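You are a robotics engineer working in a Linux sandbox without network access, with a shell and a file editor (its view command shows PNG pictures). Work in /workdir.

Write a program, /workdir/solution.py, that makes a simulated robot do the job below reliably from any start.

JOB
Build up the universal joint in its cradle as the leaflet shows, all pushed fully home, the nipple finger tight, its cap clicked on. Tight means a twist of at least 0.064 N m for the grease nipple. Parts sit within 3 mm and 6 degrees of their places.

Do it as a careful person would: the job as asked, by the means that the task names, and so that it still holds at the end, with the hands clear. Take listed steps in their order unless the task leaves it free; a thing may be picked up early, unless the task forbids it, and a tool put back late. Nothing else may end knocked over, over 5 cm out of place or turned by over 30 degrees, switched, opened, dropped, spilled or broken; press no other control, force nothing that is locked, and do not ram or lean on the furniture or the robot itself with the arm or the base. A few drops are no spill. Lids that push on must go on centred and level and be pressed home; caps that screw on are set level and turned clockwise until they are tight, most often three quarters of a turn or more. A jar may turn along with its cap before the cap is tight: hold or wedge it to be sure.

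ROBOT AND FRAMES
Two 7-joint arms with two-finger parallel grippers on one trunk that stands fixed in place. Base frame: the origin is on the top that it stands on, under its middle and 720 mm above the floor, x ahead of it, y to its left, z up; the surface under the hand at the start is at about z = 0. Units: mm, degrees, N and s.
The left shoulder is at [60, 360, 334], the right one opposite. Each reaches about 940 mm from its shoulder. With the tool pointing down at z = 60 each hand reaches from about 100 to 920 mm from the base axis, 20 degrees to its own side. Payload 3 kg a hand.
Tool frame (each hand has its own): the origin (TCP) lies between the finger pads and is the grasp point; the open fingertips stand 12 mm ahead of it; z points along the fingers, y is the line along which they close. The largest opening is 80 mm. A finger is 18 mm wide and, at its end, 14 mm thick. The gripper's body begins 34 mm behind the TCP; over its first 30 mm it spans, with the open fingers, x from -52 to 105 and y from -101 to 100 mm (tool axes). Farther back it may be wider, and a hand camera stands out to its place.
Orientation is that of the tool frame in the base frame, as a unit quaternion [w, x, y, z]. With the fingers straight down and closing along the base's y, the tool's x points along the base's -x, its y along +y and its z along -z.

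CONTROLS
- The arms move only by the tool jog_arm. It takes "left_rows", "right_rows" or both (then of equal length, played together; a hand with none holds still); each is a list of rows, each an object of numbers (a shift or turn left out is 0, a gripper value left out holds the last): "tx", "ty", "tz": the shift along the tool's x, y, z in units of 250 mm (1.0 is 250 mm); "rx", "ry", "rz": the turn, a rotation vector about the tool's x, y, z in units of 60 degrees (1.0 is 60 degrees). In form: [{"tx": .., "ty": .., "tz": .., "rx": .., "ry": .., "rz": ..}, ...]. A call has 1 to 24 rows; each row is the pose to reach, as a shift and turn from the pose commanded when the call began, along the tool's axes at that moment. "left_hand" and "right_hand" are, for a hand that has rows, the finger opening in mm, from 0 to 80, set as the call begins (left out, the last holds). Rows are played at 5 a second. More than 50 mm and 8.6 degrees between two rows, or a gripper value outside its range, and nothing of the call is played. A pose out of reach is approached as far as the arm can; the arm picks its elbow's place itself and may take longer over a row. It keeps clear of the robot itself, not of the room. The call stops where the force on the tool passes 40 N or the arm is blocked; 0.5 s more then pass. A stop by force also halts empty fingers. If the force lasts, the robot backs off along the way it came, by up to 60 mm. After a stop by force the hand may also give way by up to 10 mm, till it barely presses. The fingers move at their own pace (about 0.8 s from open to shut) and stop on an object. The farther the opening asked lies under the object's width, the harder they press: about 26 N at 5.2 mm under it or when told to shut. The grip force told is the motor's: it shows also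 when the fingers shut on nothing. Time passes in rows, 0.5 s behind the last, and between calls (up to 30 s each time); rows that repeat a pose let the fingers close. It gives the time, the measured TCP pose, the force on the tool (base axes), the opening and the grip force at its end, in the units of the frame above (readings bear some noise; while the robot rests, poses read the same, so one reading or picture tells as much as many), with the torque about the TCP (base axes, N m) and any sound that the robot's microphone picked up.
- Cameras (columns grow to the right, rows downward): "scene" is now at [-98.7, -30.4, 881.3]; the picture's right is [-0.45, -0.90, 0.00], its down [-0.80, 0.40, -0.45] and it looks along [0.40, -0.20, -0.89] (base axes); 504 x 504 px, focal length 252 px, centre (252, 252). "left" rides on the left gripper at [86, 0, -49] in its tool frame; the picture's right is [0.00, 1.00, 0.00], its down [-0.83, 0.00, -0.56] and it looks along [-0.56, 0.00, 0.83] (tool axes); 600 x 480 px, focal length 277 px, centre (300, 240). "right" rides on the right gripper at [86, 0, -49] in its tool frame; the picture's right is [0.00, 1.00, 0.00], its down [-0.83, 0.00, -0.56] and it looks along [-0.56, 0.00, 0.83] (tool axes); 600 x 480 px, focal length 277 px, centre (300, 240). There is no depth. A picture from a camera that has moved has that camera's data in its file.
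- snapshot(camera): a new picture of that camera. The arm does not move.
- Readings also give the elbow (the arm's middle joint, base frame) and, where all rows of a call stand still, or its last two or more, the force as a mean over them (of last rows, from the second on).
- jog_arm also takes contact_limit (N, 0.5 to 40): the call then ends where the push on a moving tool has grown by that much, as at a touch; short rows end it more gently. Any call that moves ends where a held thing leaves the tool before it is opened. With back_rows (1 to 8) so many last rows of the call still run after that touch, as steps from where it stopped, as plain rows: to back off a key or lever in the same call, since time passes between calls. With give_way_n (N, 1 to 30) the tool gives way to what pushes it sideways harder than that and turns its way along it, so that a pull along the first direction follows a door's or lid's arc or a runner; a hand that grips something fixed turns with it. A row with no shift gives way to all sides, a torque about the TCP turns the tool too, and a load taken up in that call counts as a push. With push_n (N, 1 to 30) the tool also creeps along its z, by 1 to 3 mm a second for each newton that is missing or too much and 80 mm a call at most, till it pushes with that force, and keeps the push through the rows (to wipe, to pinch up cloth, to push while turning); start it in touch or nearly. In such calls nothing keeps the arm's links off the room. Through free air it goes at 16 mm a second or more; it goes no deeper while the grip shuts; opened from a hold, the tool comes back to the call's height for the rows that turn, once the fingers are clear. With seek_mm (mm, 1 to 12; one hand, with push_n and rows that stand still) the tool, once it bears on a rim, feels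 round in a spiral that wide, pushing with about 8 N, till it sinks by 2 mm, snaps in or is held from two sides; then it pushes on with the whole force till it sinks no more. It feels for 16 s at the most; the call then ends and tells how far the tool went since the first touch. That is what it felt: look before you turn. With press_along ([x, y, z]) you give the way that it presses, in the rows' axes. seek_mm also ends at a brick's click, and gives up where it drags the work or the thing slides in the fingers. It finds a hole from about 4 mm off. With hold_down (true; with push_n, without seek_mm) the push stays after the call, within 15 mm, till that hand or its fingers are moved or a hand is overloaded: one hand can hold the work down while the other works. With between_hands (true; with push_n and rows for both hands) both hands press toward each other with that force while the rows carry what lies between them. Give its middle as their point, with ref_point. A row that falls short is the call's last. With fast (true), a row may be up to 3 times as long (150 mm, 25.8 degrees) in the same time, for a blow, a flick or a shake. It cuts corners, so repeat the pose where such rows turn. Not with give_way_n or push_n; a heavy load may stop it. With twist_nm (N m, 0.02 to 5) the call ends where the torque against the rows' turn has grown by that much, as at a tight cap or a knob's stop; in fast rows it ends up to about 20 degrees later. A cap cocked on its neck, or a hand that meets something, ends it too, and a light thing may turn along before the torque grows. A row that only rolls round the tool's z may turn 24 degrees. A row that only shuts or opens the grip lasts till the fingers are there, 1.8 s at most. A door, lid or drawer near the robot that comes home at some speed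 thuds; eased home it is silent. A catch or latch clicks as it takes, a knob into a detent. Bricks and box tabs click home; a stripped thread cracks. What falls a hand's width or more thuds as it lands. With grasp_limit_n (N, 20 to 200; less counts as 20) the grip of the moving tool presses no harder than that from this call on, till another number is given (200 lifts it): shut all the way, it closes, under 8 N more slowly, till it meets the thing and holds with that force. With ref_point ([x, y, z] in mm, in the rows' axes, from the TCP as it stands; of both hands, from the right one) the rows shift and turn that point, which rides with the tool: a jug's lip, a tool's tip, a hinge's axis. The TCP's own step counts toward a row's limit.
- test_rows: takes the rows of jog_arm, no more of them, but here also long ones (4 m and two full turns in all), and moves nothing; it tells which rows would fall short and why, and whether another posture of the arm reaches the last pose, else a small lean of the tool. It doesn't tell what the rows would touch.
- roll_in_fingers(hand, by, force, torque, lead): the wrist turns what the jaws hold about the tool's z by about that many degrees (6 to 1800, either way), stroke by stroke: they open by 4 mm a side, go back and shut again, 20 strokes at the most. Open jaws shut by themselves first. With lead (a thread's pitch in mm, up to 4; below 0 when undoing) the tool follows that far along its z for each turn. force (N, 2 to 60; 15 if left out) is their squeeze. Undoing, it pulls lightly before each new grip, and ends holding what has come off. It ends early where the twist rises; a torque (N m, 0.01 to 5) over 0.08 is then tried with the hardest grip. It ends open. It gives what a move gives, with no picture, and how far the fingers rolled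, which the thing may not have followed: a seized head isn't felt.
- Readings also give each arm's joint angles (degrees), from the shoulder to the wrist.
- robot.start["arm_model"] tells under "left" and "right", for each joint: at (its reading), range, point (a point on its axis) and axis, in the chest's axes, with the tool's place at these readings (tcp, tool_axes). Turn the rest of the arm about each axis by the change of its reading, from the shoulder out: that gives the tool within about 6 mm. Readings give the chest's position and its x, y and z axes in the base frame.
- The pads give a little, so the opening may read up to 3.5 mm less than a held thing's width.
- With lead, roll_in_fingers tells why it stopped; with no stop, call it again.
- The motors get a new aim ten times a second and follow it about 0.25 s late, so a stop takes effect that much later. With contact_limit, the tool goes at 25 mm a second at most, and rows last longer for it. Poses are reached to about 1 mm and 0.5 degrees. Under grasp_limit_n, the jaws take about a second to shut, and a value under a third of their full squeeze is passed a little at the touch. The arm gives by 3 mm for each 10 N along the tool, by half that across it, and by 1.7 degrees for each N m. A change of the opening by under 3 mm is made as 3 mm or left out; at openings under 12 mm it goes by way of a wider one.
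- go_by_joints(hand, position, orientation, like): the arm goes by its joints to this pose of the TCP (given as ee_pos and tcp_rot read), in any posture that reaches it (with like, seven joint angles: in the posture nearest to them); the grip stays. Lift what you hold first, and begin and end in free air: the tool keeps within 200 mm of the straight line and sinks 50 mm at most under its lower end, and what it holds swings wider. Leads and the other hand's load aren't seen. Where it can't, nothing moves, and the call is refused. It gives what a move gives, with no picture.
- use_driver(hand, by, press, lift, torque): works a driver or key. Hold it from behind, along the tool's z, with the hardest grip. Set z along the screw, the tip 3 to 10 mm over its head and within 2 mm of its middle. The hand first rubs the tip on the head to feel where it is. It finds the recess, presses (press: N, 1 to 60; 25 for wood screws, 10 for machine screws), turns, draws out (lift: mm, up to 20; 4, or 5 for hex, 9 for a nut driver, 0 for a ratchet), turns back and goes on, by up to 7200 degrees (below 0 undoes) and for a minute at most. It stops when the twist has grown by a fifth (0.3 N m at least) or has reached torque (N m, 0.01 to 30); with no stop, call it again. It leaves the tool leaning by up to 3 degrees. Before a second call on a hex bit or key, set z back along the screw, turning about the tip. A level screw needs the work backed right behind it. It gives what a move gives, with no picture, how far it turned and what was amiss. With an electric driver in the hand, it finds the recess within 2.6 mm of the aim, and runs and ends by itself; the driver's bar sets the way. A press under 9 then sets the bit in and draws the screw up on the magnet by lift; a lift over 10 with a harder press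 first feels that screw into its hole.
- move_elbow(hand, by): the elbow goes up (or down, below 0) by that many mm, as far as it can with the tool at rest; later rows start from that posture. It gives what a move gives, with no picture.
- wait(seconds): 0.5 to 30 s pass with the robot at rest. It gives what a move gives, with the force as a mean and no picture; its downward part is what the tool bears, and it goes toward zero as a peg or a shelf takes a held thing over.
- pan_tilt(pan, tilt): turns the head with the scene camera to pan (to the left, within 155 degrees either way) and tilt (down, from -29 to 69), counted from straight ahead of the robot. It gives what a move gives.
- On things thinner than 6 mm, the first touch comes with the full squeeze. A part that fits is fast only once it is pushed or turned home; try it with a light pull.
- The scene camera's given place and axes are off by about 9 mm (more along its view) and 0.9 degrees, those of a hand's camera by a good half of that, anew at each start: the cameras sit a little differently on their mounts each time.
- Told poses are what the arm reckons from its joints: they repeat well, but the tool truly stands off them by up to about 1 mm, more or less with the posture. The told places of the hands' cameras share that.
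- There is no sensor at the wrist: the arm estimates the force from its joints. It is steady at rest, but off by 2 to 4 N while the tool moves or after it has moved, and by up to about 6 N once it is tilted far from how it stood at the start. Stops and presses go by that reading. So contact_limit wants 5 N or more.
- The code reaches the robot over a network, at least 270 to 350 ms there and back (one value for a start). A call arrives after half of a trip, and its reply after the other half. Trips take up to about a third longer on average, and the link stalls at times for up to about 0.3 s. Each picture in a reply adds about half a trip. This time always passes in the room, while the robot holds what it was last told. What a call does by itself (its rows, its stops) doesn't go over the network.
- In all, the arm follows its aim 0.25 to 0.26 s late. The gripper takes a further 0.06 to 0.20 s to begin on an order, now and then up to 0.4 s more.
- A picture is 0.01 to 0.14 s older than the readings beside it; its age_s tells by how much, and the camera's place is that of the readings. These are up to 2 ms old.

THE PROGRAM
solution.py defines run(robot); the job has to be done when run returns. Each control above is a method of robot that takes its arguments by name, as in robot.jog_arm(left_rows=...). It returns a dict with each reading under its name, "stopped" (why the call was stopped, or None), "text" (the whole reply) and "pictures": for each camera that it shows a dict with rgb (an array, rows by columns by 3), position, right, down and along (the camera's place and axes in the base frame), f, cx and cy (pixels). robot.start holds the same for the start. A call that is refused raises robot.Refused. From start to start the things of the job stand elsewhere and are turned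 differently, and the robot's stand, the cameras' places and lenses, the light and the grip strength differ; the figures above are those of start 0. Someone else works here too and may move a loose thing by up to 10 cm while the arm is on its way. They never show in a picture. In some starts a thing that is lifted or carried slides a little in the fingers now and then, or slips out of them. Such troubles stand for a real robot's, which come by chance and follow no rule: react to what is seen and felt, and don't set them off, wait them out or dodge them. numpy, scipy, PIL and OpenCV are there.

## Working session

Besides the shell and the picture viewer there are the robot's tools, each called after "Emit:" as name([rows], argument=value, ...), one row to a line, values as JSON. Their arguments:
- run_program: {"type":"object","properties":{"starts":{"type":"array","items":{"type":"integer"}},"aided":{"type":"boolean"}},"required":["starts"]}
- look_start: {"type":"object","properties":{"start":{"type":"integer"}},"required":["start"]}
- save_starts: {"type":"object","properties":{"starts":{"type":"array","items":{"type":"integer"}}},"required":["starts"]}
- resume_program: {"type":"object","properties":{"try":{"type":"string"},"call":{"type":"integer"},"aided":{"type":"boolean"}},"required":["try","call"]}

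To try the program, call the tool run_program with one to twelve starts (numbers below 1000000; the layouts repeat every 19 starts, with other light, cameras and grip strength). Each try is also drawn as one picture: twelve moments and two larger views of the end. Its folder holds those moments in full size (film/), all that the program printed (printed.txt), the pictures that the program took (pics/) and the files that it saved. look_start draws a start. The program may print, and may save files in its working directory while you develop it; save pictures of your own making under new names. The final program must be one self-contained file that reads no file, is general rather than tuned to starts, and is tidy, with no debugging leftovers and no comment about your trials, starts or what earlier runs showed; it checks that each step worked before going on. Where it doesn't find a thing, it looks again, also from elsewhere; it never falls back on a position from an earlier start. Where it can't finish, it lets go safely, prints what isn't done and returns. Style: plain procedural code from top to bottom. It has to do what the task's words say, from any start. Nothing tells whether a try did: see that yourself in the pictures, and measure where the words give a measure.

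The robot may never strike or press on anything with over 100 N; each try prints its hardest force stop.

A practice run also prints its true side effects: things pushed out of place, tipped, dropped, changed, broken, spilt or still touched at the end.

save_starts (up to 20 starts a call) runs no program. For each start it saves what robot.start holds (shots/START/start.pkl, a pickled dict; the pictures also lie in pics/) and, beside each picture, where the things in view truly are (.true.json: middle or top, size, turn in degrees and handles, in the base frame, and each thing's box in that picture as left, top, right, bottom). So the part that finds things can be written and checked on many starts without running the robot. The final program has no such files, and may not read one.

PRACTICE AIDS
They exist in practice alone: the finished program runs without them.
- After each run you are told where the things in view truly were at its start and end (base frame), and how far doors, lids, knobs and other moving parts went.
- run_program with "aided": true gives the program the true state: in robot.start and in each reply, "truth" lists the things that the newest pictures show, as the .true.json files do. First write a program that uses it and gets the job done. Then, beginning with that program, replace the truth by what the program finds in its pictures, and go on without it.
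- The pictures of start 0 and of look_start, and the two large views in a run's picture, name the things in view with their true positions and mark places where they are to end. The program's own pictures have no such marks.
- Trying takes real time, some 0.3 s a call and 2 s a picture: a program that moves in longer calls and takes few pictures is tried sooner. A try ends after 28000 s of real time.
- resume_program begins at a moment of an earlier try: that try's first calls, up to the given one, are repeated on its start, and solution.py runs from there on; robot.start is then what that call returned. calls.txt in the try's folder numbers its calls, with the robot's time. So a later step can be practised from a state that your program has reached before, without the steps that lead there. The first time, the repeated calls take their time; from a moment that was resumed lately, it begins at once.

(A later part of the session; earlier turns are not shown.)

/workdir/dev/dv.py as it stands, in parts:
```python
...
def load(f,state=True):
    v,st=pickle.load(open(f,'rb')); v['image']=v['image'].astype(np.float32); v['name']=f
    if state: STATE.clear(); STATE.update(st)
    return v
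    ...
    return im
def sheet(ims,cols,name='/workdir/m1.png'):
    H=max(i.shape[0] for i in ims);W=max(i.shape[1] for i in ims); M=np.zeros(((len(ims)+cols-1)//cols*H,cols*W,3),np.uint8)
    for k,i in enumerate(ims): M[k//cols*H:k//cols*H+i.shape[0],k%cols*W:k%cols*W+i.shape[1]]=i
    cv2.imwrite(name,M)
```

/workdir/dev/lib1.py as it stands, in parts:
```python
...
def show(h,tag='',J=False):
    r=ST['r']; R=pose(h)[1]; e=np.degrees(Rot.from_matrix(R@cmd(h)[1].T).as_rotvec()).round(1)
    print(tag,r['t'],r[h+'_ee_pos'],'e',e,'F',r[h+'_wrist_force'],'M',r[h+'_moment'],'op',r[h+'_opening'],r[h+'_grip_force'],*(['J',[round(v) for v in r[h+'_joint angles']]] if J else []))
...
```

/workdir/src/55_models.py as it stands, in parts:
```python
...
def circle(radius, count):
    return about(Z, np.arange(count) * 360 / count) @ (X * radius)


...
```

Emit:
run_program(starts=[3], aided=true)

```text
start 3: the program ran to its end; ended at 525 s after 391 calls; force stops 0; side effects: uj ring2 is still touched; picture: runs/017_start3/film.png
truly, at the start (base frame, mm): 
truly, at the end (base frame, mm): dust ring middle [254.0, -37.0, 33.0], turned -90.0 degrees; rubber seal middle [254.0, 42.0, 33.0], turned -90.0 degrees; needle cup middle [264.0, -335.0, 34.0], turned -89.0 degrees; dust ring middle [312.0, -37.0, 33.0], turned -90.0 degrees; rubber seal middle [312.0, 42.0, 33.0], turned -90.0 degrees; needle cup middle [264.0, -415.0, 34.0], turned -89.0 degrees; dust ring middle [503.0, 438.0, 409.0], turned 0.0 degrees; rubber seal middle [370.0, 42.0, 33.0], turned -90.0 degrees; needle cup middle [349.0, -335.0, 34.0], turned -89.0 degrees; dust ring middle [279.0, -185.0, 94.0], turned 89.0 degrees; rubber seal middle [428.0, 42.0,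 33.0], turned -90.0 degrees; needle cup middle [349.0, -415.0, 34.0], turned -89.0 degrees; grease nipple middle [434.0, -336.0, 33.0], turned -90.0 degrees; dust cap middle [181.0, -317.0, 7.0], turned 173.0 degrees; wing nut middle [350.0, 341.0, 157.0], turned -90.0 degrees; copper washer middle [350.0, 341.0, 143.0], turned -90.0 degrees
 
   jog left 500.5 [401.6, -184.8, 118.2] F [0.9, -1.6, 1.0] op 4.6 44.2 J [56, 32, 2, 106, -2, 41, -30]   
   jog left 501.8 [400.2, -184.4, 117.9] F [1.0, -0.9, 1.1] op 4.4 44.5 J [56, 32, 2, 106, -2, 41, -31]   
   jog left 503.0 [400.1, -184.8, 117.9] F [1.6, -0.9, 2.4] op 4.6 44.6 J [56, 32, 2, 106, -2, 42, -30]   
   cross v50 [ 329.65 -185.52   93.98] [ 0.02 -0.04 -0.16] 0.69
   held v50 dust ring [-0.02 -0.    0.01] [ 0.  0. -0.]  1.0
   jog left 504.9 [399.7, -185.2, 117.9] F [4.9, -1.4, 1.7] op 4.4 44.1 J [56, 32, 2, 106, -2, 42, -31]   
   jog left 507.8 [389.7, -185.8, 117.9] F [-0.1, 0.5, -0.3] op 4.6 43.9 J [57, 32, 2, 107, -2, 41, -30]  {'stopped in row 11 (left hand)': "the force on the tool changed by as much as was asked; the commanded pose now lies on the row's line, as far along as the tool got"} stopped in row 11 (left hand): the force on the tool changed by as muc
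   taken to 60.05 
   jog left 509.2 [403.6, -185.0, 117.6] F [-2.1, -0.2, 3.8] op 4.6 43.8 J [56, 32, 2, 106, -2, 41, -31]   
   jog left 510.4 [403.3, -185.0, 118.0] F [1.6, 0.9, 3.1] op 4.4 44.2 J [56, 32, 2, 106, -2, 41, -30]   
   jog left 511.6 [399.5, -185.0, 117.6] F [2.1, 2.0, 1.3] op 4.4 43.8 J [56, 32, 2, 106, -2, 42, -30]   
   jog left 512.9 [399.4, -185.6, 117.7] F [2.0, 1.5, 1.8] op 4.6 44.4 J [56, 32, 2, 106, -2, 42, -31]   
   jog left 514.1 [399.4, -185.8, 117.8] F [-0.9, 0.1, 4.7] op 4.6 44.2 J [56, 32, 2, 106, -3, 42, -30]   
   cross v51 [ 329.94 -185.96   94.27] [ 0.02 -0.04 -0.73] 0.68
   held v51 dust ring [-0.   -0.    0.01] [ 0.  0. -0.]  1.0
   jog left 516.1 [399.5, -186.6, 117.9] F [0.5, 0.9, 5.5] op 4.6 44.2 J [56, 32, 2, 106, -3, 42, -30]   
   jog left 518.9 [393.0, -186.0, 118.0] F [1.2, 0.9, 0.8] op 4.6 43.9 J [57, 32, 2, 107, -3, 41, -30]  {'stopped in row 10 (left hand)': "the force on the tool changed by as much as was asked; the commanded pose now lies on the row's line, as far along as the tool got"} stopped in row 10 (left hand): the force on the tool changed by as muc
   taken to 63.46 
   jog left 520.7 [392.3, -187.2, 161.6] F [-0.2, 0.2, -2.0] op 4.6 43.8 J [56, 28, 3, 107, -3, 46, -30]   
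   goq left 522.8 [576.2, 129.2, 319.2] F [-1.8, -1.3, -2.6] op 4.6 44.0 J [26, 4, -1, 116, -1, 60, -20] [2, 0, -3, 0, 0, 0, 0]  
   goq left 524.9 [502.4, 438.4, 432.4] F [-1.0, -0.7, -2.6] op 4.6 43.6 J [-10, -20, 0, 125, 0, 75, -10] [0, 0, 0, 0, 0, 0, 0]  
Not finished: a dust ring could not be fitted, and the steps after it are left undone.
```

```bash
cd /workdir; sed -i 's/the commanded pose now.*//' runs/017_start3/printed.txt; head -120 runs/017_start3/printed.txt | cut -c1-190
```

```text
spot_kit [ 322. -186.   94.] 0.0 0.15682505 0.32822388
   begin left merit 0.69 at [ 382.6 -131.   225.1] z [-0.56  0.   -0.83] x [-0.83  0.    0.56]
   goq right 3.2 [287.8, -298.5, 646.1] F [1.1, 0.8, -1.2] op 80.0 0.0 J [14, -45, 0, 110, 0, 115, 0] [-1, 0, 0, 0, 0, 0, 0]  
   goq left 5.5 [386.2, -186.1, 275.0] F [-1.1, -0.3, -0.9] op 80.0 0.0 J [48, 32, 3, 82, 24, 89, 46] [-1, 0, 1, 0, -1, 0, 0]  
   jog left 7.0 [386.2, -186.0, 275.0] F [-0.2, -0.5, -1.4] op 80.0 0.0 J [48, 32, 3, 82, 24, 89, 46]   
   jog left 8.8 [386.2, -186.0, 275.0] F [-0.2, -0.6, -1.4] op 80.0 0.2 J [48, 32, 3, 82, 24, 89, 46]   
   jog left 10.9 [382.9, -131.0, 225.6] F [-0.8, -0.6, -1.7] op 80.0 0.1 J [46, 26, 3, 98, 24, 81, 40]   
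   jog left 13.2 [382.8, -131.2, 225.5] F [-0.7, -0.5, -1.7] op 54.9 0.1 J [47, 26, 3, 98, 24, 81, 40]   
   jog left 15.3 [426.2, -185.8, 205.2] F [0.5, 0.0, 0.5] op 54.9 0.0 J [46, 41, 3, 77, 23, 86, 43]   
   jog left 17.6 [426.3, -185.6, 204.8] F [0.1, 1.0, -0.3] op 19.9 0.0 J [46, 41, 3, 77, 23, 86, 43]   
   jog left 19.5 [379.9, -205.9, 190.1] F [-1.1, 0.0, -2.9] op 19.9 0.0 J [49, 39, 5, 82, 24, 81, 45]   
   jog left 21.7 [380.0, -205.8, 190.1] F [-1.1, 0.1, -2.8] op 69.9 0.1 J [49, 39, 5, 82, 24, 81, 45]   
   mount left [-2.64 -1.27 -2.83  0.59 -0.3  -0.09  0.    0.    0.    0.    0.    0.  ]
   mount left [-2.07 -1.97 -2.61  0.16 -0.57  0.03  2.29  0.29  0.6  -0.04  0.03  0.02]
   calibrated left [ 330.29 -185.71   94.6 ] [-0.04  0.03  0.02] [0.89 0.86 0.86 0.86]
   begin right merit 0.69 at [ 382.7 -100.4  225.7] z [-0.48 -0.28 -0.83] x [-0.72 -0.41  0.56]
   goq left 26.8 [571.1, 113.1, 339.5] F [-0.4, -1.1, -1.7] op 69.9 0.1 J [21, 9, 1, 104, 12, 78, 17] [1, 0, -1, 0, 0, 0, 0]  
   goq left 29.4 [503.6, 437.5, 432.3] F [-0.2, -1.8, -1.4] op 69.9 0.0 J [-9, -20, 0, 125, 0, 75, -10] [1, 0, 0, 0, 0, 0, 0]  
   goq right 31.6 [385.6, -153.4, 275.7] F [-1.3, -0.2, -1.2] op 80.0 0.1 J [20, -2, 12, 128, 1, 88, 1] [1, 0, -1, 0, 0, 0, 0]  
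   jog right 33.1 [385.9, -153.3, 275.4] F [-0.8, 0.5, -1.0] op 80.0 0.1 J [20, -3, 12, 128, 2, 88, 1]   
   jog right 35.0 [385.9, -153.3, 275.3] F [-0.7, 0.6, -1.0] op 80.0 0.0 J [20, -3, 12, 128, 2, 88, 1]   
   jog right 37.0 [382.9, -100.1, 225.3] F [-0.1, -0.6, -0.8] op 80.0 0.0 J [22, 6, 15, 126, 3, 82, 6]   
   jog right 39.3 [383.2, -100.1, 225.6] F [0.2, -0.9, -1.3] op 54.9 0.1 J [22, 6, 15, 126, 3, 82, 6]   
   jog right 41.4 [427.1, -156.2, 205.5] F [0.7, 0.9, -1.7] op 54.9 0.0 J [18, 9, 11, 126, -2, 80, 0]   
   jog right 43.6 [427.0, -156.0, 205.5] F [0.7, 0.9, -1.7] op 19.9 0.1 J [19, 9, 11, 126, -2, 80, 1]   
   jog right 45.5 [381.4, -176.7, 190.5] F [0.4, 1.1, -1.4] op 19.9 0.0 J [18, 3, 11, 136, 0, 75, 0]   
   jog right 47.7 [381.5, -176.6, 190.5] F [0.4, 1.0, -1.4] op 69.5 0.1 J [18, 3, 11, 136, 0, 75, 0]   
   mount right [-1.28  1.9  -0.07  0.31  0.12  0.33  0.    0.    0.    0.    0.    0.  ]
   mount right [-1.08  1.22  0.17 -0.13 -0.    0.33  1.97  1.5  -0.48 -0.05  0.02 -0.04]
   calibrated right [ 329.26 -187.21   94.12] [-0.09  0.05 -0.02] [0.87 0.85 0.87 0.85]
   share dust ring 
 [[1.3  1.35 1.37 1.36]
 [1.3  1.35 1.37 1.36]
 [1.3  1.35 1.38 1.36]
 [1.3  1.36 1.38 1.36]]
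STEP dust ring [-1. -0. -0.] kit 47.7 calls 31
  plan dust ring left 1 1.3
   begin left merit 0.98 at [428.3 -38.3  56.5] z [-0. -0. -1.] x [ 0.  1. -0.]
   goq right 54.2 [411.3, -215.3, 435.8] F [1.2, 1.8, -1.9] op 69.5 0.1 J [15, -21, 7, 123, 0, 95, 0] [-2, 0, 2, 0, 0, 0, -1]  
   goq right 56.0 [287.6, -298.8, 646.0] F [1.0, 0.9, -0.3] op 69.5 0.1 J [14, -45, 1, 110, 0, 115, -1] [-1, 0, 1, 0, 0, 0, -1]  
   goq left 58.0 [684.7, 88.2, 439.9] F [-0.7, 0.2, -0.2] op 69.9 0.1 J [17, 5, 7, 109, -2, 33, -40] [-8, 0, 9, 0, -2, 0, 1]  
   goq left 60.7 [428.8, -38.1, 116.2] F [-0.2, 1.5, -0.4] op 69.9 0.0 J [48, 19, 0, 129, 0, 32, -43] [-2, 0, 2, 0, -1, 0, 1]  
   jog left 62.7 [428.3, -38.5, 117.3] F [-1.5, -0.9, -1.8] op 18.4 0.0 J [48, 19, 0, 129, 1, 32, -43]   
   jog left 64.5 [428.3, -38.5, 117.3] F [-1.4, -0.8, -1.9] op 18.4 0.1 J [48, 19, 0, 129, 1, 32, -43]   
   resting v9 dust ring [429.73 -36.76  32.76] [ 1.47  1.58 -0.03] [ 1.   -0.    0.01] 0.99
   jog left 66.5 [428.6, -36.2, 81.4] F [-0.3, 1.5, -1.1] op 18.4 0.1 J [47, 24, 0, 129, 0, 27, -43]   
   jog left 67.7 [429.6, -36.5, 80.2] F [-0.4, 1.7, -2.1] op 18.4 0.1 J [48, 24, -1, 129, -1, 27, -42]   
   jog left 68.9 [429.4, -36.5, 80.2] F [-0.9, -0.4, -1.9] op 18.4 0.0 J [48, 24, 0, 129, 0, 26, -43]   
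   jog left 71.3 [429.5, -38.0, 56.6] F [0.5, -0.1, 0.0] op 18.4 0.0 J [47, 27, 0, 128, 0, 24, -43]   
   jog left 72.6 [429.5, -38.0, 56.7] F [0.4, -0.1, 0.1] op 18.4 0.0 J [47, 27, 0, 128, 0, 24, -43]   
   jog left 73.8 [430.2, -35.9, 56.4] F [-0.8, -1.0, -2.1] op 18.4 0.2 J [47, 27, 0, 128, 0, 24, -43]   
   jog left 75.0 [428.8, -36.7, 56.5] F [-1.9, -0.2, -0.3] op 18.4 0.0 J [48, 27, 0, 128, -1, 25, -43]   
   jog left 76.2 [429.3, -36.6, 56.6] F [0.2, 0.0, -1.2] op 18.4 0.1 J [48, 27, -1, 128, -1, 24, -42]   
   jog left 78.4 [429.6, -36.8, 56.3] F [0.6, 0.7, -1.9] op 4.6 43.9 J [48, 27, -1, 128, -1, 24, -42]   
   jog left 80.6 [429.4, -36.6, 101.2] F [-0.9, 1.0, -1.9] op 4.6 44.1 J [47, 21, 0, 130, -1, 29, -42]   
STEP dust ring [-1. -0. -0.] left 80.6 calls 49
   begin left merit 0.92 at [ 258.4 -187.1  117.7] z [-0.01 -0.   -1.  ] x [ 0. -1.  0.]
   goq left 82.6 [451.1, -110.6, 167.3] F [-0.8, 1.3, -2.9] op 4.6 44.2 J [40, 20, 10, 121, -7, 30, -81] [-1, 0, 1, 0, -1, 0, 0]  
   goq left 84.6 [466.3, -174.2, 248.1] F [0.1, -0.2, -1.5] op 4.6 43.9 J [34, 19, 19, 113, -12, 30, -120] [-1, 0, 1, 0, -1, 0, 0]  
   goq left 86.7 [477.2, -223.0, 344.2] F [0.6, -1.0, -1.7] op 4.6 44.1 J [28, 19, 29, 105, -18, 30, -160] [-1, 0, 1, 0, 0, 0, 0]  
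   goq left 88.4 [258.2, -187.2, 157.5] F [0.2, 1.5, -2.8] op 4.2 43.6 J [33, 25, 38, 119, -21, 43, -186] [-2, 1, 2, 0, -1, 1, 1]  
   jog left 90.0 [259.3, -187.0, 157.9] F [0.2, 1.7, -2.7] op 4.0 44.0 J [33, 25, 38, 119, -21, 43, -186]   
   held v10 dust ring [-1.05  0.    4.53] [-0. -0.  0.] SLID 1.0
   cross v10 [ 330.71 -185.11   93.66] [ 0.01 -0.04  0.12] 0.8
   jog left 92.4 [257.5, -186.0, 122.2] F [0.8, -0.9, -0.5] op 4.0 43.6 J [35, 28, 35, 120, -26, 39, -182]   
   jog left 93.6 [260.8, -185.6, 122.2] F [-2.4, -1.1, -2.4] op 4.0 43.8 J [35, 28, 35, 120, -26, 39, -183]   
   jog left 94.8 [259.6, -186.7, 121.6] F [0.7, -0.8, -3.1] op 4.0 44.3 J [35, 29, 35, 119, -26, 40, -183]   
   jog left 96.0 [260.3, -186.2, 121.5] F [0.8, -1.1, -2.0] op 4.0 44.0 J [35, 29, 35, 119, -26, 39, -183]   
   jog left 97.2 [260.3, -186.3, 122.3] F [-0.5, -1.3, -2.7] op 4.0 43.4 J [35, 29, 35, 119, -25, 40, -183]   
   cross v11 [ 331.   -184.9    93.81] [ 0.05 -0.05  0.14] 0.69
   held v11 dust ring [ 0.03 -0.    0.06] [ 0.  0. -0.]  1.0
   jog left 99.0 [261.3, -185.7, 122.0] F [-2.5, -0.6, -1.7] op 4.0 44.0 J [35, 29, 35, 120, -25, 40, -183]   
   jog left 102.5 [275.2, -186.0, 122.0] F [-1.3, 1.7, -1.9] op 4.0 44.2 J [34, 29, 35, 118, -26, 40, -184]   
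   taken to 55.81 
   jog left 104.5 [275.1, -186.0, 122.0] F [-2.2, 0.7, -1.9] op 12.0 0.1 J [34, 29, 35, 118, -26, 40, -184]   
   jog left 106.3 [275.6, -185.8, 166.9] F [-1.0, 0.1, -2.5] op 12.0 0.1 J [32, 24, 37, 118, -21, 44, -187]   
   cross v12 [ 330.99 -185.09   93.7 ] [ 0.02 -0.01 -0.17] 0.78
   seated v12 dust ring 55.5 tilt 0.5 0.98
STEP dust ring [-1. -0. -0.] cross 106.3 calls 67
   begin left merit 0.97 at [ 258.4 -184.9   97.2] z [ 0.  0. -1.] x [-1.  0. -0.]
   goq left 109.2 [286.6, -194.8, 172.9] F [-1.6, -0.5, -2.0] op 12.0 0.2 J [38, 23, 31, 117, -17, 42, -150] [1, 0, -1, 0, 1, 0, 0]  
   goq left 111.8 [296.5, -203.6, 180.3] F [-0.5, 1.5, 0.5] op 12.0 0.1 J [41, 22, 27, 116, -15, 40, -112] [0, 0, 0, 0, 0, 0, 0]  
   goq left 113.7 [307.0, -213.5, 189.9] F [-1.5, 0.6, -0.9] op 12.0 0.1 J [47, 22, 21, 115, -12, 39, -74] [1, 0, -1, 0, 1, 0, 0]  
   goq left 115.6 [317.8, -222.8, 203.1] F [-0.9, -1.6, -1.9] op 12.0 0.1 J [50, 21, 17, 114, -10, 37, -36] [0, 0, 0, 0, 0, 0, 0]  
   goq left 117.5 [329.4, -233.0, 218.4] F [0.0, 0.6, -2.0] op 12.0 0.1 J [55, 20, 11, 113, -7, 36, 1] [1, 0, -1, 0, 1, 0, 0]  
   goq left 119.4 [340.6, -242.4, 237.3] F [-0.1, 0.7, -4.0] op 12.0 0.1 J [60, 19, 5, 112, -4, 34, 39] [2, 0, -2, 0, 1, 0, 0]  
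   goq left 121.2 [258.2, -184.8, 137.0] F [0.6, 0.9, -0.6] op 12.0 0.0 J [68, 22, 2, 121, -2, 38, 71] [1, 0, -1, 0, 0, 0, 0]  
   jog left 122.7 [258.4, -184.9, 137.1] F [0.6, 1.0, -0.6] op 25.1 0.0 J [68, 22, 2, 121, -1, 38, 71]   
   cross v13 [ 330.43 -185.22   94.36] [-0.01 -0.05 -0.18] 0.92
   jog left 125.8 [258.1, -185.0, 98.2] F [0.0, 0.0, -1.7] op 25.1 0.2 J [68, 26, 2, 121, -2, 33, 71]   
   jog left 127.0 [258.1, -185.0, 98.3] F [-0.1, 0.1, -1.8] op 25.1 0.1 J [68, 26, 2, 121, -2, 33, 71]   
   jog left 128.3 [257.3, -185.0, 97.8] F [-1.5, -1.1, -1.3] op 25.1 0.1 J [68, 26, 2, 121, -1, 33, 71]   
   jog left 129.5 [258.2, -185.2, 97.5] F [-2.1, 2.1, -1.2] op 25.1 0.1 J [68, 26, 2, 121, -2, 33, 71]   
   jog left 130.7 [257.7, -185.1, 97.6] F [-0.4, 0.7, -3.2] op 25.1 0.1 J [68, 26, 2, 121, -2, 33, 71]   
   jog left 133.5 [283.1, -185.1, 97.7] F [-3.2, -0.8, -1.8] op 25.1 0.1 J [66, 27, 2, 119, -1, 34, 68]   
   jog left 135.9 [286.1, -185.2, 97.9] F [-8.3, -1.5, 0.1] op 25.1 0.2 J [66, 27, 2, 119, -1, 34, 68]   
   pushed to 33.23 [-8.3 -1.5  0.1]
   jog left 137.1 [281.9, -185.3, 97.8] F [-1.5, -1.8, -0.2] op 25.1 0.1 J [66, 27, 2, 119, -1, 34, 68]   
   jog left 138.9 [282.1, -184.8, 142.6] F [-2.5, -1.8, -3.0] op 25.1 0.0 J [66, 22, 2, 119, -1, 39, 68]   
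   cross v14 [ 330.8  -185.51   94.15] [-0.   -0.04 -0.22] 0.85
   seated v14 dust ring 34.11 tilt 0.5 0.88
STEP dust ring [1. 0. 0.] kit 138.9 calls 87
  plan dust ring left 1 1.36
   begin left merit 0.98 at [371.8 -36.6  56.6] z [-0. -0. -1.] x [ 0.  1. -0.]
   goq left 142.1 [422.2, -188.1, 248.5] F [-1.0, 0.3, -1.6] op 25.1 0.1 J [55, 16, 2, 116, -2, 30, 26] [-1, 0, 1, 0, 0, 0, 0]  
   goq left 144.1 [551.1, -140.1, 373.5] F [-0.4, -1.0, -2.8] op 25.1 0.1 J [42, 11, 4, 112, -3, 21, -16] [-4, 0, 4, 0, -2, 0, 1]  
   goq left 145.9 [371.3, -36.4, 116.2] F [0.2, -1.3, -2.4] op 25.1 0.0 J [54, 14, -2, 137, 1, 28, -39] [0, 0, 0, 0, 0, 0, 0]  
   jog left 147.4 [372.7, -37.1, 116.6] F [-0.5, -0.4, -1.1] op 18.1 0.0 J [54, 14, -2, 136, 2, 29, -39]   
   jog left 149.2 [372.7, -37.2, 116.7] F [-0.6, -0.5, -1.0] op 18.1 0.0 J [54, 14, -2, 136, 2, 29, -39]   
   resting v15 dust ring [371.92 -37.12  32.83] [ 0.12 -0.5  -0.05] [ 1. -0. -0.] 0.97
   jog left 151.2 [372.4, -37.1, 81.1] F [-1.9, 0.4, -1.1] op 18.1 0.1 J [53, 20, -1, 136, 2, 25, -39]   
   jog left 152.4 [372.6, -37.3, 80.0] F [-1.1, 0.2, -0.1] op 18.1 0.1 J [53, 20, -1, 136, 2, 24, -40]   
   jog left 153.6 [371.5, -36.8, 81.0] F [-2.5, 0.6, -1.7] op 18.1 0.0 J [53, 20, -1, 136, 2, 24, -39]   
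   jog left 154.8 [372.2, -37.2, 80.4] F [-0.5, -0.8, -1.7] op 18.1 0.0 J [53, 20, -1, 136, 2, 24, -40]   
   jog left 157.3 [372.6, -37.2, 56.0] F [-0.6, -1.7, -1.0] op 18.1 0.1 J [53, 23, -1, 135, 2, 22, -40]   
   jog left 158.5 [372.6, -37.3, 56.1] F [-0.4, -1.7, -0.9] op 18.1 0.1 J [53, 23, -1, 135, 2, 22, -40]   
   jog left 159.7 [371.4, -36.8, 56.3] F [0.0, -1.0, -1.5] op 18.1 0.0 J [53, 23, -1, 136, 2, 21, -40]   
   jog left 160.9 [372.6, -37.4, 57.2] F [0.7, -1.9, -2.0] op 18.1 0.1 J [53, 23, -1, 135, 2, 22, -40]   
   jog left 162.1 [371.5, -37.2, 56.4] F [-1.6, -2.3, -1.1] op 18.1 0.0 J [53, 23, -1, 135, 2, 21, -39]   
   jog left 164.3 [371.7, -37.1, 56.4] F [-1.9, -1.2, -1.5] op 4.6 43.9 J [53, 23, -1, 136, 1, 21, -39]   
```

```bash
cd /workdir; ls -l --time-style=full-iso runs/017_start3/ | awk '{print $7,$9}' | cut -c1-8,19- | sort | head -70 | tr '\n' ' '; echo; grep -E "snapshot" runs/017_start3/calls.txt | head -52 | tr '\n' ';'; nproc; uptime
```

```text
  00:00:00 calls.txt 00:00:00 film.png 14:19:47 solution.py 14:20:00 v001.pkl 14:20:06 v002.pkl 14:20:13 v003.pkl 14:20:19 v004.pkl 14:20:38 v005.pkl 14:20:43 v006.pkl 14:20:48 v007.pkl 14:20:53 v008.pkl 14:21:20 v009.pkl 14:22:16 v010.pkl 14:22:32 v011.pkl 14:22:51 v012.pkl 14:23:13 v013.pkl 14:23:42 v014.pkl 14:23:55 v015.pkl 14:24:41 v016.pkl 14:24:51 v017.pkl 14:25:38 v018.pkl 14:26:12 v019.pkl 14:26:39 v020.pkl 14:27:03 v021.pkl 14:27:29 v022.pkl 14:28:00 v023.pkl 14:28:22 v024.pkl 14:28:32 v025.pkl 14:29:14 v026.pkl 14:30:00 v027.pkl 14:30:47 v028.pkl 14:31:18 v029.pkl 14:32:18 v030.pkl 14:33:08 v031.pkl 14:33:54 v032.pkl 14:34:20 v033.pkl 14:35:19 v034.pkl 14:36:18 v035.pkl 14:36:45 v036.pkl 14:37:16 v037.pkl 14:38:08 v038.pkl 14:38:48 v039.pkl 14:39:26 v040.pkl 14:39:41 v041.pkl 14:40:28 v042.pkl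 14:41:11 v043.pkl 14:41:43 v044.pkl 14:42:02 v045.pkl 14:42:45 v046.pkl 14:43:34 v047.pkl 14:44:16 v048.pkl 14:44:31 v049.pkl 14:45:19 v050.pkl 14:46:02 marks.pkl 14:46:02 pics 14:46:02 v051.pkl 14:47:32 film 14:48:15 printed.txt 
6 9.2 s snapshot;9 13.5 s snapshot;12 17.9 s snapshot;15 22.0 s snapshot;22 35.3 s snapshot;25 39.6 s snapshot;28 43.9 s snapshot;31 48.0 s snapshot;39 64.8 s snapshot;56 90.3 s snapshot;62 97.5 s snapshot;67 106.6 s snapshot;77 123.0 s snapshot;87 139.2 s snapshot;94 149.6 s snapshot;111 174.9 s snapshot;114 178.7 s snapshot;125 193.1 s snapshot;134 204.1 s snapshot;143 214.4 s snapshot;149 222.0 s snapshot;156 230.3 s snapshot;165 241.1 s snapshot;173 250.5 s snapshot;176 254.1 s snapshot;184 265.0 s snapshot;194 277.0 s snapshot;204 289.2 s snapshot;210 296.7 s snapshot;221 310.2 s snapshot;230 321.0 s snapshot;240 333.1 s snapshot;246 340.6 s snapshot;257 354.1 s snapshot;268 367.8 s snapshot;275 375.7 s snapshot;281 383.2 s snapshot;291 395.4 s snapshot;298 404.6 s snapshot;307 414.9 s snapshot;310 418.9 s snapshot;319 429.7 s snapshot;327 439.2 s snapshot;334 447.5 s snapshot;338 452.6 s snapshot;346 463.2 s snapshot;354 474.2 s snapshot;364 486.3 s snapshot;368 491.3 s snapshot;378 503.3 s snapshot;386 514.4 s snapshot;2
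 14:48:28 up  2:40,  0 users,  load average: 0.05, 0.04, 0.00
```

```bash
cd /workdir; sed -n '121,$p' runs/017_start3/printed.txt | grep -v goq | cut -c1-170 | head -150
```

```text
   jog left 166.3 [371.1, -36.4, 101.1] F [0.4, -0.4, -4.4] op 4.6 44.6 J [53, 16, -1, 137, 1, 27, -39]   
STEP dust ring [1. 0. 0.] left 166.3 calls 105
   begin left merit 0.97 at [ 401.7 -185.8  117.8] z [ 0. -0. -1.] x [ 0.  1. -0.]
   jog left 174.6 [401.2, -185.5, 158.2] F [-1.5, 0.0, -2.6] op 4.6 43.9 J [55, 28, 3, 106, -2, 45, -31]   
   held v16 dust ring [-0.64  0.   -0.11] [ 0.  0. -0.]  1.0
   cross v16 [ 331.   -185.65   94.25] [-0.01 -0.01 -0.25] 0.77
   jog left 177.2 [404.2, -185.3, 117.7] F [-1.8, 1.6, 2.7] op 4.6 44.2 J [55, 32, 3, 106, -2, 41, -31]   
   jog left 178.4 [401.8, -185.7, 117.8] F [-0.1, 0.2, 0.4] op 4.6 44.5 J [55, 32, 3, 106, -2, 41, -31]   
   cross v17 [ 331.11 -185.68   94.01] [ 0.03 -0.07 -0.34] 0.69
   held v17 dust ring [-0.03  0.   -0.01] [ 0.  0. -0.]  1.0
   jog left 180.2 [401.5, -185.6, 117.7] F [2.0, -0.2, 2.6] op 4.4 44.0 J [55, 32, 3, 106, -2, 41, -31]   
   jog left 181.4 [401.0, -185.8, 117.8] F [3.6, -0.3, 2.6] op 4.4 43.8 J [55, 32, 3, 106, -3, 41, -30]   
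   jog left 182.7 [400.8, -185.7, 117.9] F [3.9, -0.4, 2.5] op 4.4 44.1 J [55, 32, 3, 106, -3, 41, -30]   
   jog left 183.9 [400.7, -185.6, 117.9] F [3.8, -0.3, 2.5] op 4.4 43.8 J [55, 32, 3, 106, -3, 41, -30]   
   jog left 186.6 [393.8, -184.9, 118.0] F [2.5, 0.8, 1.8] op 4.6 43.8 J [56, 32, 3, 108, -3, 41, -30]  {'stopped in row 9 (left hand)': "the force on the tool changed by
   taken to 62.89 
   jog left 188.0 [404.0, -185.5, 116.0] F [-4.5, 0.8, 1.5] op 4.6 44.3 J [55, 33, 3, 106, -3, 41, -31]   
   jog left 189.2 [403.1, -185.6, 117.6] F [0.6, 0.6, 5.1] op 4.6 44.0 J [55, 32, 3, 106, -3, 41, -30]   
   jog left 190.4 [402.7, -185.3, 117.8] F [4.0, -1.8, 2.9] op 4.4 44.4 J [55, 32, 3, 106, -3, 42, -30]   
   jog left 191.6 [402.1, -184.8, 117.7] F [2.6, -1.8, 2.3] op 4.4 43.9 J [55, 32, 3, 106, -3, 41, -30]   
   jog left 192.8 [402.1, -184.9, 117.7] F [2.9, 0.9, 4.6] op 4.4 44.0 J [55, 32, 3, 106, -3, 41, -30]   
   cross v18 [ 330.01 -185.4    94.06] [ 0.01 -0.05  0.  ] 0.67
   held v18 dust ring [ 0.01  0.   -0.  ] [ 0.  0. -0.]  1.0
   jog left 194.7 [400.7, -185.1, 117.8] F [5.5, 0.4, 4.3] op 4.4 43.8 J [55, 32, 3, 106, -2, 41, -30]   
   jog left 195.9 [400.2, -185.0, 117.9] F [5.0, -0.6, 3.5] op 4.4 43.5 J [55, 32, 3, 106, -3, 41, -30]   
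   jog left 197.1 [400.0, -184.8, 117.9] F [5.1, -0.9, 3.3] op 4.4 43.7 J [55, 32, 3, 107, -3, 41, -30]   
   jog left 198.9 [395.5, -184.1, 117.8] F [0.1, 0.6, -0.6] op 4.6 44.2 J [55, 32, 3, 107, -3, 41, -30]  {'stopped in row 5 (left hand)': "the force on the tool changed b
   taken to 65.56 
   jog left 200.2 [404.5, -184.9, 118.0] F [-1.3, -1.2, -1.4] op 4.6 43.6 J [55, 32, 3, 106, -3, 42, -30]   
   jog left 201.4 [401.4, -185.0, 117.9] F [0.5, -1.5, -1.4] op 4.6 43.7 J [55, 32, 3, 106, -3, 41, -30]   
   jog left 202.6 [401.1, -184.9, 117.9] F [2.7, -1.9, 0.6] op 4.4 43.6 J [55, 32, 3, 106, -3, 41, -30]   
   jog left 203.8 [401.0, -184.8, 117.8] F [3.0, -2.0, 0.9] op 4.4 44.2 J [55, 32, 3, 106, -3, 41, -30]   
   cross v19 [ 330.   -185.44   94.05] [ 0.02 -0.04  0.03] 0.65
   held v19 dust ring [ 0.    0.   -0.01] [ 0.  0. -0.]  1.0
   jog left 205.7 [400.6, -184.8, 117.8] F [3.1, -1.9, 0.8] op 4.4 43.9 J [55, 32, 3, 106, -3, 41, -30]   
   jog left 206.9 [399.8, -184.8, 118.0] F [3.1, -1.9, 0.8] op 4.4 44.2 J [55, 32, 3, 107, -3, 41, -30]   
   jog left 208.1 [399.8, -184.8, 117.9] F [3.1, -2.0, 0.8] op 4.4 44.0 J [55, 32, 3, 107, -3, 41, -30]   
   jog left 209.6 [397.6, -185.0, 117.7] F [-1.2, 2.4, 3.3] op 4.6 43.8 J [55, 32, 3, 107, -3, 41, -30]  {'stopped in row 3 (left hand)': "the force on the tool changed b
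   taken to 67.67 
   jog left 211.4 [397.6, -184.6, 160.9] F [-1.6, -1.7, -3.1] op 4.6 44.1 J [55, 28, 4, 106, -3, 46, -30]   
STEP dust ring [1. 0. 0.] left 211.4 calls 139
   begin left merit 0.97 at [ 400.9 -184.8  117.5] z [ 0.01 -0.   -1.  ] x [-0.  1. -0.]
   jog left 214.1 [400.7, -184.0, 157.8] F [-0.2, -1.6, -2.1] op 4.6 44.2 J [56, 28, 2, 106, -2, 45, -31]   
   held v20 dust ring [ 0.  0. -0.] [-0. -0.  0.]  1.0
   cross v20 [ 330.08 -185.41   94.05] [-0.01  0.01 -0.16] 0.76
   jog left 216.8 [404.1, -184.4, 117.8] F [-0.8, -2.2, 0.0] op 4.6 44.0 J [56, 32, 2, 106, -2, 41, -31]   
   jog left 218.0 [402.5, -184.3, 117.9] F [4.3, 0.9, 0.6] op 4.4 43.8 J [56, 32, 2, 106, -2, 41, -31]   
   jog left 219.2 [400.6, -184.4, 117.8] F [3.9, 1.5, 1.4] op 4.4 44.2 J [56, 32, 2, 106, -2, 42, -31]   
   jog left 220.4 [400.5, -184.7, 117.8] F [3.1, 2.7, 1.6] op 4.6 44.2 J [56, 32, 2, 106, -2, 41, -30]   
   jog left 221.7 [401.0, -184.9, 117.5] F [2.5, 2.6, 4.1] op 4.6 43.1 J [56, 32, 2, 106, -2, 41, -30]   
   cross v21 [ 330.39 -185.59   94.14] [ 0.01 -0.   -0.65] 0.75
   held v21 dust ring [ 0.  0. -0.] [ 0.  0. -0.]  1.0
   jog left 223.5 [400.6, -185.7, 117.4] F [3.5, 2.7, 2.8] op 4.4 43.8 J [56, 32, 2, 106, -2, 42, -31]   
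   jog left 225.1 [398.1, -187.0, 117.7] F [-1.3, 0.8, 0.6] op 4.6 44.0 J [56, 32, 2, 106, -2, 42, -31]  {'stopped in row 4 (left hand)': "the force on the tool changed b
   taken to 67.79 
   jog left 226.3 [403.7, -186.1, 116.6] F [-4.8, 1.6, 2.2] op 4.6 43.9 J [56, 33, 2, 106, -2, 42, -32]   
   jog left 227.5 [402.9, -185.7, 117.8] F [0.2, -0.6, 2.5] op 4.6 43.9 J [56, 32, 2, 106, -2, 41, -32]   
   jog left 228.7 [402.7, -185.5, 117.9] F [2.9, 0.1, 1.8] op 4.4 44.1 J [56, 32, 2, 106, -2, 41, -31]   
   jog left 229.9 [401.3, -185.7, 117.9] F [4.0, 0.5, 2.1] op 4.4 43.8 J [56, 32, 2, 106, -2, 42, -31]   
   cross v22 [ 330.18 -185.9    94.1 ] [-0.01 -0.05  0.34] 0.67
   held v22 dust ring [ 0.01  0.   -0.01] [ 0.  0. -0.]  1.0
   jog left 231.8 [400.0, -185.1, 118.0] F [2.4, -0.8, 2.4] op 4.4 44.2 J [56, 32, 2, 106, -2, 41, -30]   
   jog left 233.0 [399.9, -185.0, 117.8] F [3.2, -0.3, 3.6] op 4.4 44.0 J [56, 32, 2, 106, -2, 42, -30]   
   jog left 234.7 [396.8, -185.2, 117.7] F [-0.7, 0.2, 3.7] op 4.6 43.6 J [56, 32, 2, 106, -2, 42, -30]  {'stopped in row 4 (left hand)': "the force on the tool changed b
   taken to 66.63 
   jog left 235.9 [403.4, -184.8, 115.6] F [-5.2, -1.3, 2.0] op 4.6 43.9 J [56, 33, 2, 106, -2, 41, -30]   
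   jog left 237.1 [402.2, -184.8, 117.3] F [2.0, 2.1, 3.3] op 4.6 44.3 J [56, 32, 2, 106, -2, 41, -30]   
   jog left 238.3 [401.9, -184.8, 117.6] F [2.5, 2.5, 3.6] op 4.6 43.9 J [56, 32, 2, 106, -2, 41, -30]   
   jog left 239.5 [401.6, -185.0, 117.8] F [3.2, -0.4, 1.9] op 4.4 44.4 J [56, 32, 2, 106, -3, 42, -30]   
   jog left 240.8 [401.6, -184.9, 117.6] F [4.2, -2.3, 4.5] op 4.4 43.7 J [56, 32, 2, 106, -2, 42, -30]   
   cross v23 [ 330.   -185.92   93.96] [ 0.01 -0.04  0.26] 0.67
   held v23 dust ring [ 0.  0. -0.] [ 0.  0. -0.]  1.0
   jog left 242.6 [401.5, -184.9, 117.6] F [6.4, -1.1, 4.9] op 4.4 43.8 J [56, 32, 2, 106, -2, 42, -30]   
   jog left 243.8 [400.0, -184.9, 117.7] F [4.9, -1.2, 4.7] op 4.4 44.1 J [56, 32, 2, 106, -2, 42, -30]   
   jog left 245.7 [394.6, -184.8, 118.0] F [-1.0, 0.6, -0.4] op 4.6 43.8 J [56, 32, 2, 107, -2, 41, -30]  {'stopped in row 6 (left hand)': "the force on the tool changed 
   taken to 64.71 
   jog left 247.6 [395.6, -184.9, 163.0] F [0.6, -0.6, -3.9] op 4.6 44.0 J [56, 27, 3, 107, -2, 46, -30]   
STEP dust ring [1. 0. 0.] left 247.6 calls 169
   begin left merit 0.97 at [ 400.9 -185.   117.4] z [ 0.01 -0.   -1.  ] x [-0.01  1.   -0.  ]
   jog left 250.2 [400.6, -185.2, 157.5] F [-2.4, 0.2, -1.8] op 4.6 44.5 J [55, 28, 3, 106, -2, 45, -30]   
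   held v24 dust ring [ 0.09 -0.    0.03] [-0. -0.  0.]  1.0
   cross v24 [ 330.7  -185.66   94.3 ] [-0.01  0.   -0.12] 0.74
   jog left 252.6 [403.9, -185.0, 117.9] F [0.1, 0.2, -0.3] op 4.6 44.2 J [57, 32, 1, 106, -1, 42, -31]   
   jog left 253.8 [401.3, -185.2, 117.9] F [0.0, 0.9, -0.2] op 4.6 44.5 J [57, 32, 1, 106, -2, 41, -31]   
   cross v25 [ 330.59 -185.54   94.08] [ 0.01 -0.06 -0.14] 0.71
   held v25 dust ring [-0.04 -0.    0.02] [ 0.  0. -0.]  1.0
   jog left 255.7 [400.3, -184.9, 117.9] F [0.1, 0.1, -1.1] op 4.6 44.0 J [57, 32, 1, 106, -2, 41, -31]   
   jog left 258.4 [393.1, -184.8, 117.9] F [2.5, 0.2, -1.4] op 4.6 44.0 J [57, 32, 1, 108, -2, 41, -30]  {'stopped in row 9 (left hand)': "the force on the tool changed b
   taken to 62.71 
   jog left 259.8 [402.9, -186.0, 117.8] F [-3.8, 0.4, 0.8] op 4.6 44.6 J [56, 32, 2, 106, -1, 42, -31]   
   jog left 261.0 [402.5, -185.1, 118.1] F [2.5, -0.7, 1.5] op 4.6 43.5 J [56, 32, 2, 106, -2, 41, -31]   
   jog left 262.2 [401.3, -185.5, 118.0] F [3.3, 0.0, 1.2] op 4.6 43.6 J [57, 32, 2, 106, -2, 41, -31]   
   jog left 263.4 [401.1, -185.4, 117.9] F [0.3, 1.4, 3.4] op 4.6 44.1 J [57, 32, 2, 106, -2, 42, -31]   
   jog left 264.7 [401.2, -185.6, 117.9] F [1.1, 0.1, 2.5] op 4.6 44.3 J [56, 32, 2, 106, -2, 42, -31]   
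   cross v26 [ 330.2  -185.45   94.06] [ 0.   -0.07  0.08] 0.66
   held v26 dust ring [ 0.  0. -0.] [ 0.  0. -0.]  1.0
   jog left 266.5 [401.0, -185.3, 117.9] F [1.5, -0.3, 2.2] op 4.6 43.5 J [56, 32, 2, 106, -1, 41, -31]   
   jog left 267.7 [399.9, -184.6, 118.0] F [2.1, 0.4, 3.6] op 4.6 43.6 J [57, 32, 1, 107, -2, 41, -30]   
   jog left 268.9 [400.0, -184.8, 117.8] F [3.4, 1.4, 4.5] op 4.6 44.2 J [56, 32, 2, 106, -1, 41, -31]   
   jog left 270.6 [398.1, -184.8, 117.9] F [1.1, 0.0, 1.2] op 4.6 44.3 J [56, 32, 2, 107, -2, 41, -31]  {'stopped in row 4 (left hand)': "the force on the tool changed by
   taken to 67.94 
   jog left 271.8 [402.9, -184.4, 115.5] F [-2.2, -0.5, 2.3] op 4.6 44.1 J [56, 33, 2, 106, -2, 42, -31]   
   jog left 273.0 [401.8, -184.7, 117.4] F [-0.5, -1.2, 2.8] op 4.6 43.5 J [56, 32, 2, 106, -2, 42, -30]   
   jog left 274.2 [401.5, -184.6, 117.9] F [0.0, -1.4, 4.2] op 4.6 43.6 J [56, 32, 2, 107, -1, 41, -31]   
   jog left 275.4 [401.5, -184.7, 117.8] F [0.6, -1.2, 4.8] op 4.6 44.0 J [56, 32, 2, 107, -1, 41, -31]   
   jog left 276.6 [401.2, -184.7, 117.7] F [1.6, -2.1, 5.4] op 4.4 44.4 J [56, 32, 2, 106, -2, 41, -31]   
   cross v27 [ 329.9  -185.33   94.11] [-0.02 -0.02  0.03] 0.69
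   held v27 dust ring [ 0.03  0.   -0.01] [ 0.  0. -0.]  1.0
   jog left 278.5 [400.7, -184.5, 117.8] F [4.7, -2.7, 4.7] op 4.4 44.0 J [56, 32, 2, 107, -2, 41, -31]   
   jog left 279.7 [400.6, -184.8, 117.6] F [5.2, -0.8, 5.0] op 4.4 43.8 J [56, 32, 2, 107, -2, 41, -31]   
   jog left 280.9 [399.0, -184.7, 117.6] F [6.2, 0.7, 2.2] op 4.4 44.2 J [56, 32, 2, 107, -2, 41, -31]   
   jog left 282.1 [399.0, -184.6, 117.6] F [5.3, -0.7, 2.3] op 4.4 44.3 J [56, 32, 2, 107, -2, 41, -31]   
   jog left 284.4 [393.8, -184.1, 117.9] F [1.9, -1.3, -1.0] op 4.6 44.0 J [57, 31, 2, 108, -2, 40, -30]  {'stopped in row 7 (left hand)': "the force on the tool changed 
   taken to 64.04 
   jog left 286.2 [393.2, -183.8, 162.6] F [-2.3, 0.7, -4.5] op 4.6 44.6 J [56, 27, 2, 108, -2, 45, -30]   
STEP dust ring [1. 0. 0.] left 286.2 calls 200
   begin left merit 0.97 at [ 400.8 -184.7  117.6] z [ 0. -0. -1.] x [-0.  1. -0.]
   jog left 288.9 [400.2, -184.9, 157.4] F [1.0, 0.2, 0.4] op 4.6 43.8 J [56, 28, 2, 106, -2, 46, -31]   
   held v28 dust ring [ 0.04  0.   -0.02] [-0. -0.  0.]  1.0
   cross v28 [ 330.6  -185.92   94.1 ] [-0.    0.02  0.03] 0.78
   jog left 291.6 [405.0, -185.1, 117.9] F [-1.9, -0.4, -0.5] op 4.6 43.9 J [56, 32, 2, 106, -2, 42, -31]   
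   jog left 292.8 [401.8, -185.3, 117.9] F [1.2, 1.5, -0.1] op 4.6 44.5 J [56, 32, 2, 106, -3, 42, -30]   
   jog left 294.0 [401.9, -185.3, 117.7] F [-0.5, 1.0, -0.7] op 4.6 44.3 J [55, 32, 3, 106, -2, 42, -31]   
   jog left 295.2 [401.3, -185.2, 117.9] F [2.7, -0.7, 1.0] op 4.6 44.4 J [56, 32, 2, 106, -2, 41, -30]   
   jog left 296.4 [401.4, -185.2, 117.8] F [1.0, 0.3, 1.5] op 4.6 44.4 J [56, 32, 2, 106, -2, 42, -30]   
   cross v29 [ 330.46 -185.58   94.35] [ 0.05 -0.06 -0.67] 0.67
   held v29 dust ring [0.05 0.   0.  ] [-0. -0.  0.]  1.0
   jog left 298.3 [401.0, -185.4, 117.9] F [2.8, 0.5, 1.3] op 4.6 44.2 J [56, 32, 3, 106, -3, 42, -31]   
   jog left 299.5 [400.8, -185.5, 118.0] F [3.5, 2.0, 0.9] op 4.6 44.4 J [56, 32, 3, 106, -3, 41, -31]   
   jog left 300.7 [399.2, -186.5, 118.0] F [3.6, 2.1, 1.7] op 4.6 43.5 J [56, 32, 3, 106, -3, 41, -31]   
   jog left 301.9 [399.2, -186.6, 117.9] F [0.7, -0.3, 2.3] op 4.6 44.0 J [55, 32, 3, 106, -2, 42, -31]   
   jog left 303.8 [396.6, -186.1, 117.8] F [0.3, 1.1, 0.4] op 4.6 43.9 J [56, 32, 3, 107, -2, 41, -31]  {'stopped in row 5 (left hand)': "the force on the tool changed by
   taken to 66.14 
   jog left 305.0 [403.4, -185.9, 117.3] F [-6.0, 1.0, 1.8] op 4.6 44.0 J [55, 32, 3, 106, -2, 41, -31]   
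   jog left 306.2 [403.0, -185.8, 117.8] F [-0.5, -0.6, 0.7] op 4.6 44.1 J [55, 32, 3, 106, -3, 41, -31]   
   jog left 307.4 [400.5, -185.9, 117.8] F [2.2, 0.0, 1.4] op 4.6 44.6 J [55, 32, 3, 106, -2, 41, -31]   
   jog left 308.6 [400.5, -185.8, 117.8] F [-0.8, 1.8, 3.0] op 4.6 44.0 J [55, 32, 3, 106, -3, 41, -31]   
   jog left 309.9 [400.6, -186.1, 117.7] F [-3.0, 1.0, 2.3] op 4.6 44.1 J [56, 32, 3, 106, -3, 42, -30]   
   cross v30 [ 330.45 -185.72   94.35] [ 0.05 -0.   -1.08] 0.71
   held v30 dust ring [-0.01  0.   -0.03] [-0. -0.  0.]  1.0
   jog left 311.7 [400.6, -186.4, 117.8] F [0.2, 2.4, 3.0] op 4.6 44.2 J [56, 32, 3, 106, -3, 42, -31]   
   jog left 312.9 [400.6, -186.4, 117.8] F [-0.1, 4.1, 3.8] op 4.6 43.9 J [55, 32, 3, 106, -2, 41, -31]   
   jog left 314.6 [398.1, -186.5, 117.9] F [-0.7, -0.9, -0.1] op 4.6 43.9 J [55, 32, 3, 107, -2, 41, -31]  {'stopped in row 4 (left hand)': "the force on the tool changed
   taken to 67.76 
   jog left 315.8 [404.0, -187.7, 117.8] F [-3.6, -0.5, 0.7] op 4.6 44.1 J [55, 33, 3, 106, -2, 41, -32]   
   jog left 317.0 [403.3, -187.2, 117.9] F [1.0, -0.6, 2.4] op 4.4 43.6 J [55, 32, 3, 106, -3, 41, -32]   
   jog left 318.2 [401.0, -186.3, 117.9] F [0.5, -2.5, 1.2] op 4.4 43.8 J [55, 32, 3, 106, -3, 41, -31]   
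   jog left 319.5 [400.8, -186.1, 117.9] F [2.1, -1.4, 1.9] op 4.4 44.0 J [55, 32, 3, 106, -3, 41, -31]   
   jog left 320.7 [400.8, -186.7, 117.7] F [0.8, 0.3, 1.7] op 4.6 43.5 J [55, 32, 4, 106, -2, 42, -32]   
   cross v31 [ 330.38 -185.69   94.04] [ 0.02 -0.06 -1.32] 0.69
```

```bash
cd /workdir; cat > dev/show.py <<'EOF'
# show.py run cols size n1 n2 ... [full] [gam=] : views of a run with what was fitted
import sys,pickle,numpy as np,cv2,glob
run=glob.glob('/workdir/runs/%03d_*'%int(sys.argv[1]))[0]; cols=int(sys.argv[2]); size=int(sys.argv[3])
marks={}
try:
    with open(run+'/marks.pkl','rb') as f:
        while True:
            n,u=pickle.load(f); marks.setdefault(n,[]).append(u)
except (EOFError,FileNotFoundError): pass
full=False; gam=.75; ims=[]; bare=False; last=False
for a in sys.argv[4:]:
    if a=='full': full=True; continue
    if a=='zoom': full=False; continue
    if a=='bare': bare=True; continue
    if a=='last': last=True; continue
    if a.startswith('gam='): gam=float(a[4:]); continue
    for n in (range(int(a.split('-')[0]),int(a.split('-')[1])+1) if '-' in a else [int(a)]):
        v,_=pickle.load(open(f'{run}/v{n:03d}.pkl','rb')); im=(255*(v['image'][:,:,::-1]/255.)**gam).astype(np.uint8)
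        U=marks.get(n,[]); box=np.array([0,0,im.shape[1],im.shape[0]],float)
        if U and not full:
            A=np.vstack(U[-1:] if last else U); c=(A.min(0)+A.max(0))/2; r=max((A.max(0)-A.min(0)).max()/2*1.15,30); box=np.r_[c-r,c+r]
        sc=size/(box[2]-box[0]); M=np.array([[sc,0,-box[0]*sc],[0,sc,-box[1]*sc]])
        im=cv2.warpAffine(im,M,(size,round((box[3]-box[1])*sc)),flags=cv2.INTER_CUBIC if sc>.8 else cv2.INTER_AREA)
        for u,col in zip([] if bare else U,((0,255,0),(255,0,255),(255,255,0),(0,128,255))*3):
            for x,y in (u-box[:2])*sc: cv2.circle(im,(int(x*8),int(y*8)),6,col,-1,cv2.LINE_AA,3)
        cv2.putText(im,str(n),(3,14),0,.5,(0,255,255),1); ims.append(im)
H=max(i.shape[0] for i in ims);W=max(i.shape[1] for i in ims); M=np.zeros(((len(ims)+cols-1)//cols*H,cols*W,3),np.uint8)
for k,i in enumerate(ims): M[k//cols*H:k//cols*H+i.shape[0],k%cols*W:k%cols*W+i.shape[1]]=i
cv2.imwrite('/workdir/m1.png',M)
EOF
python3 dev/show.py 17 4 450 9 10 12 14 16 17 20 24 28 36 44 48
```

```text
(no output)
```

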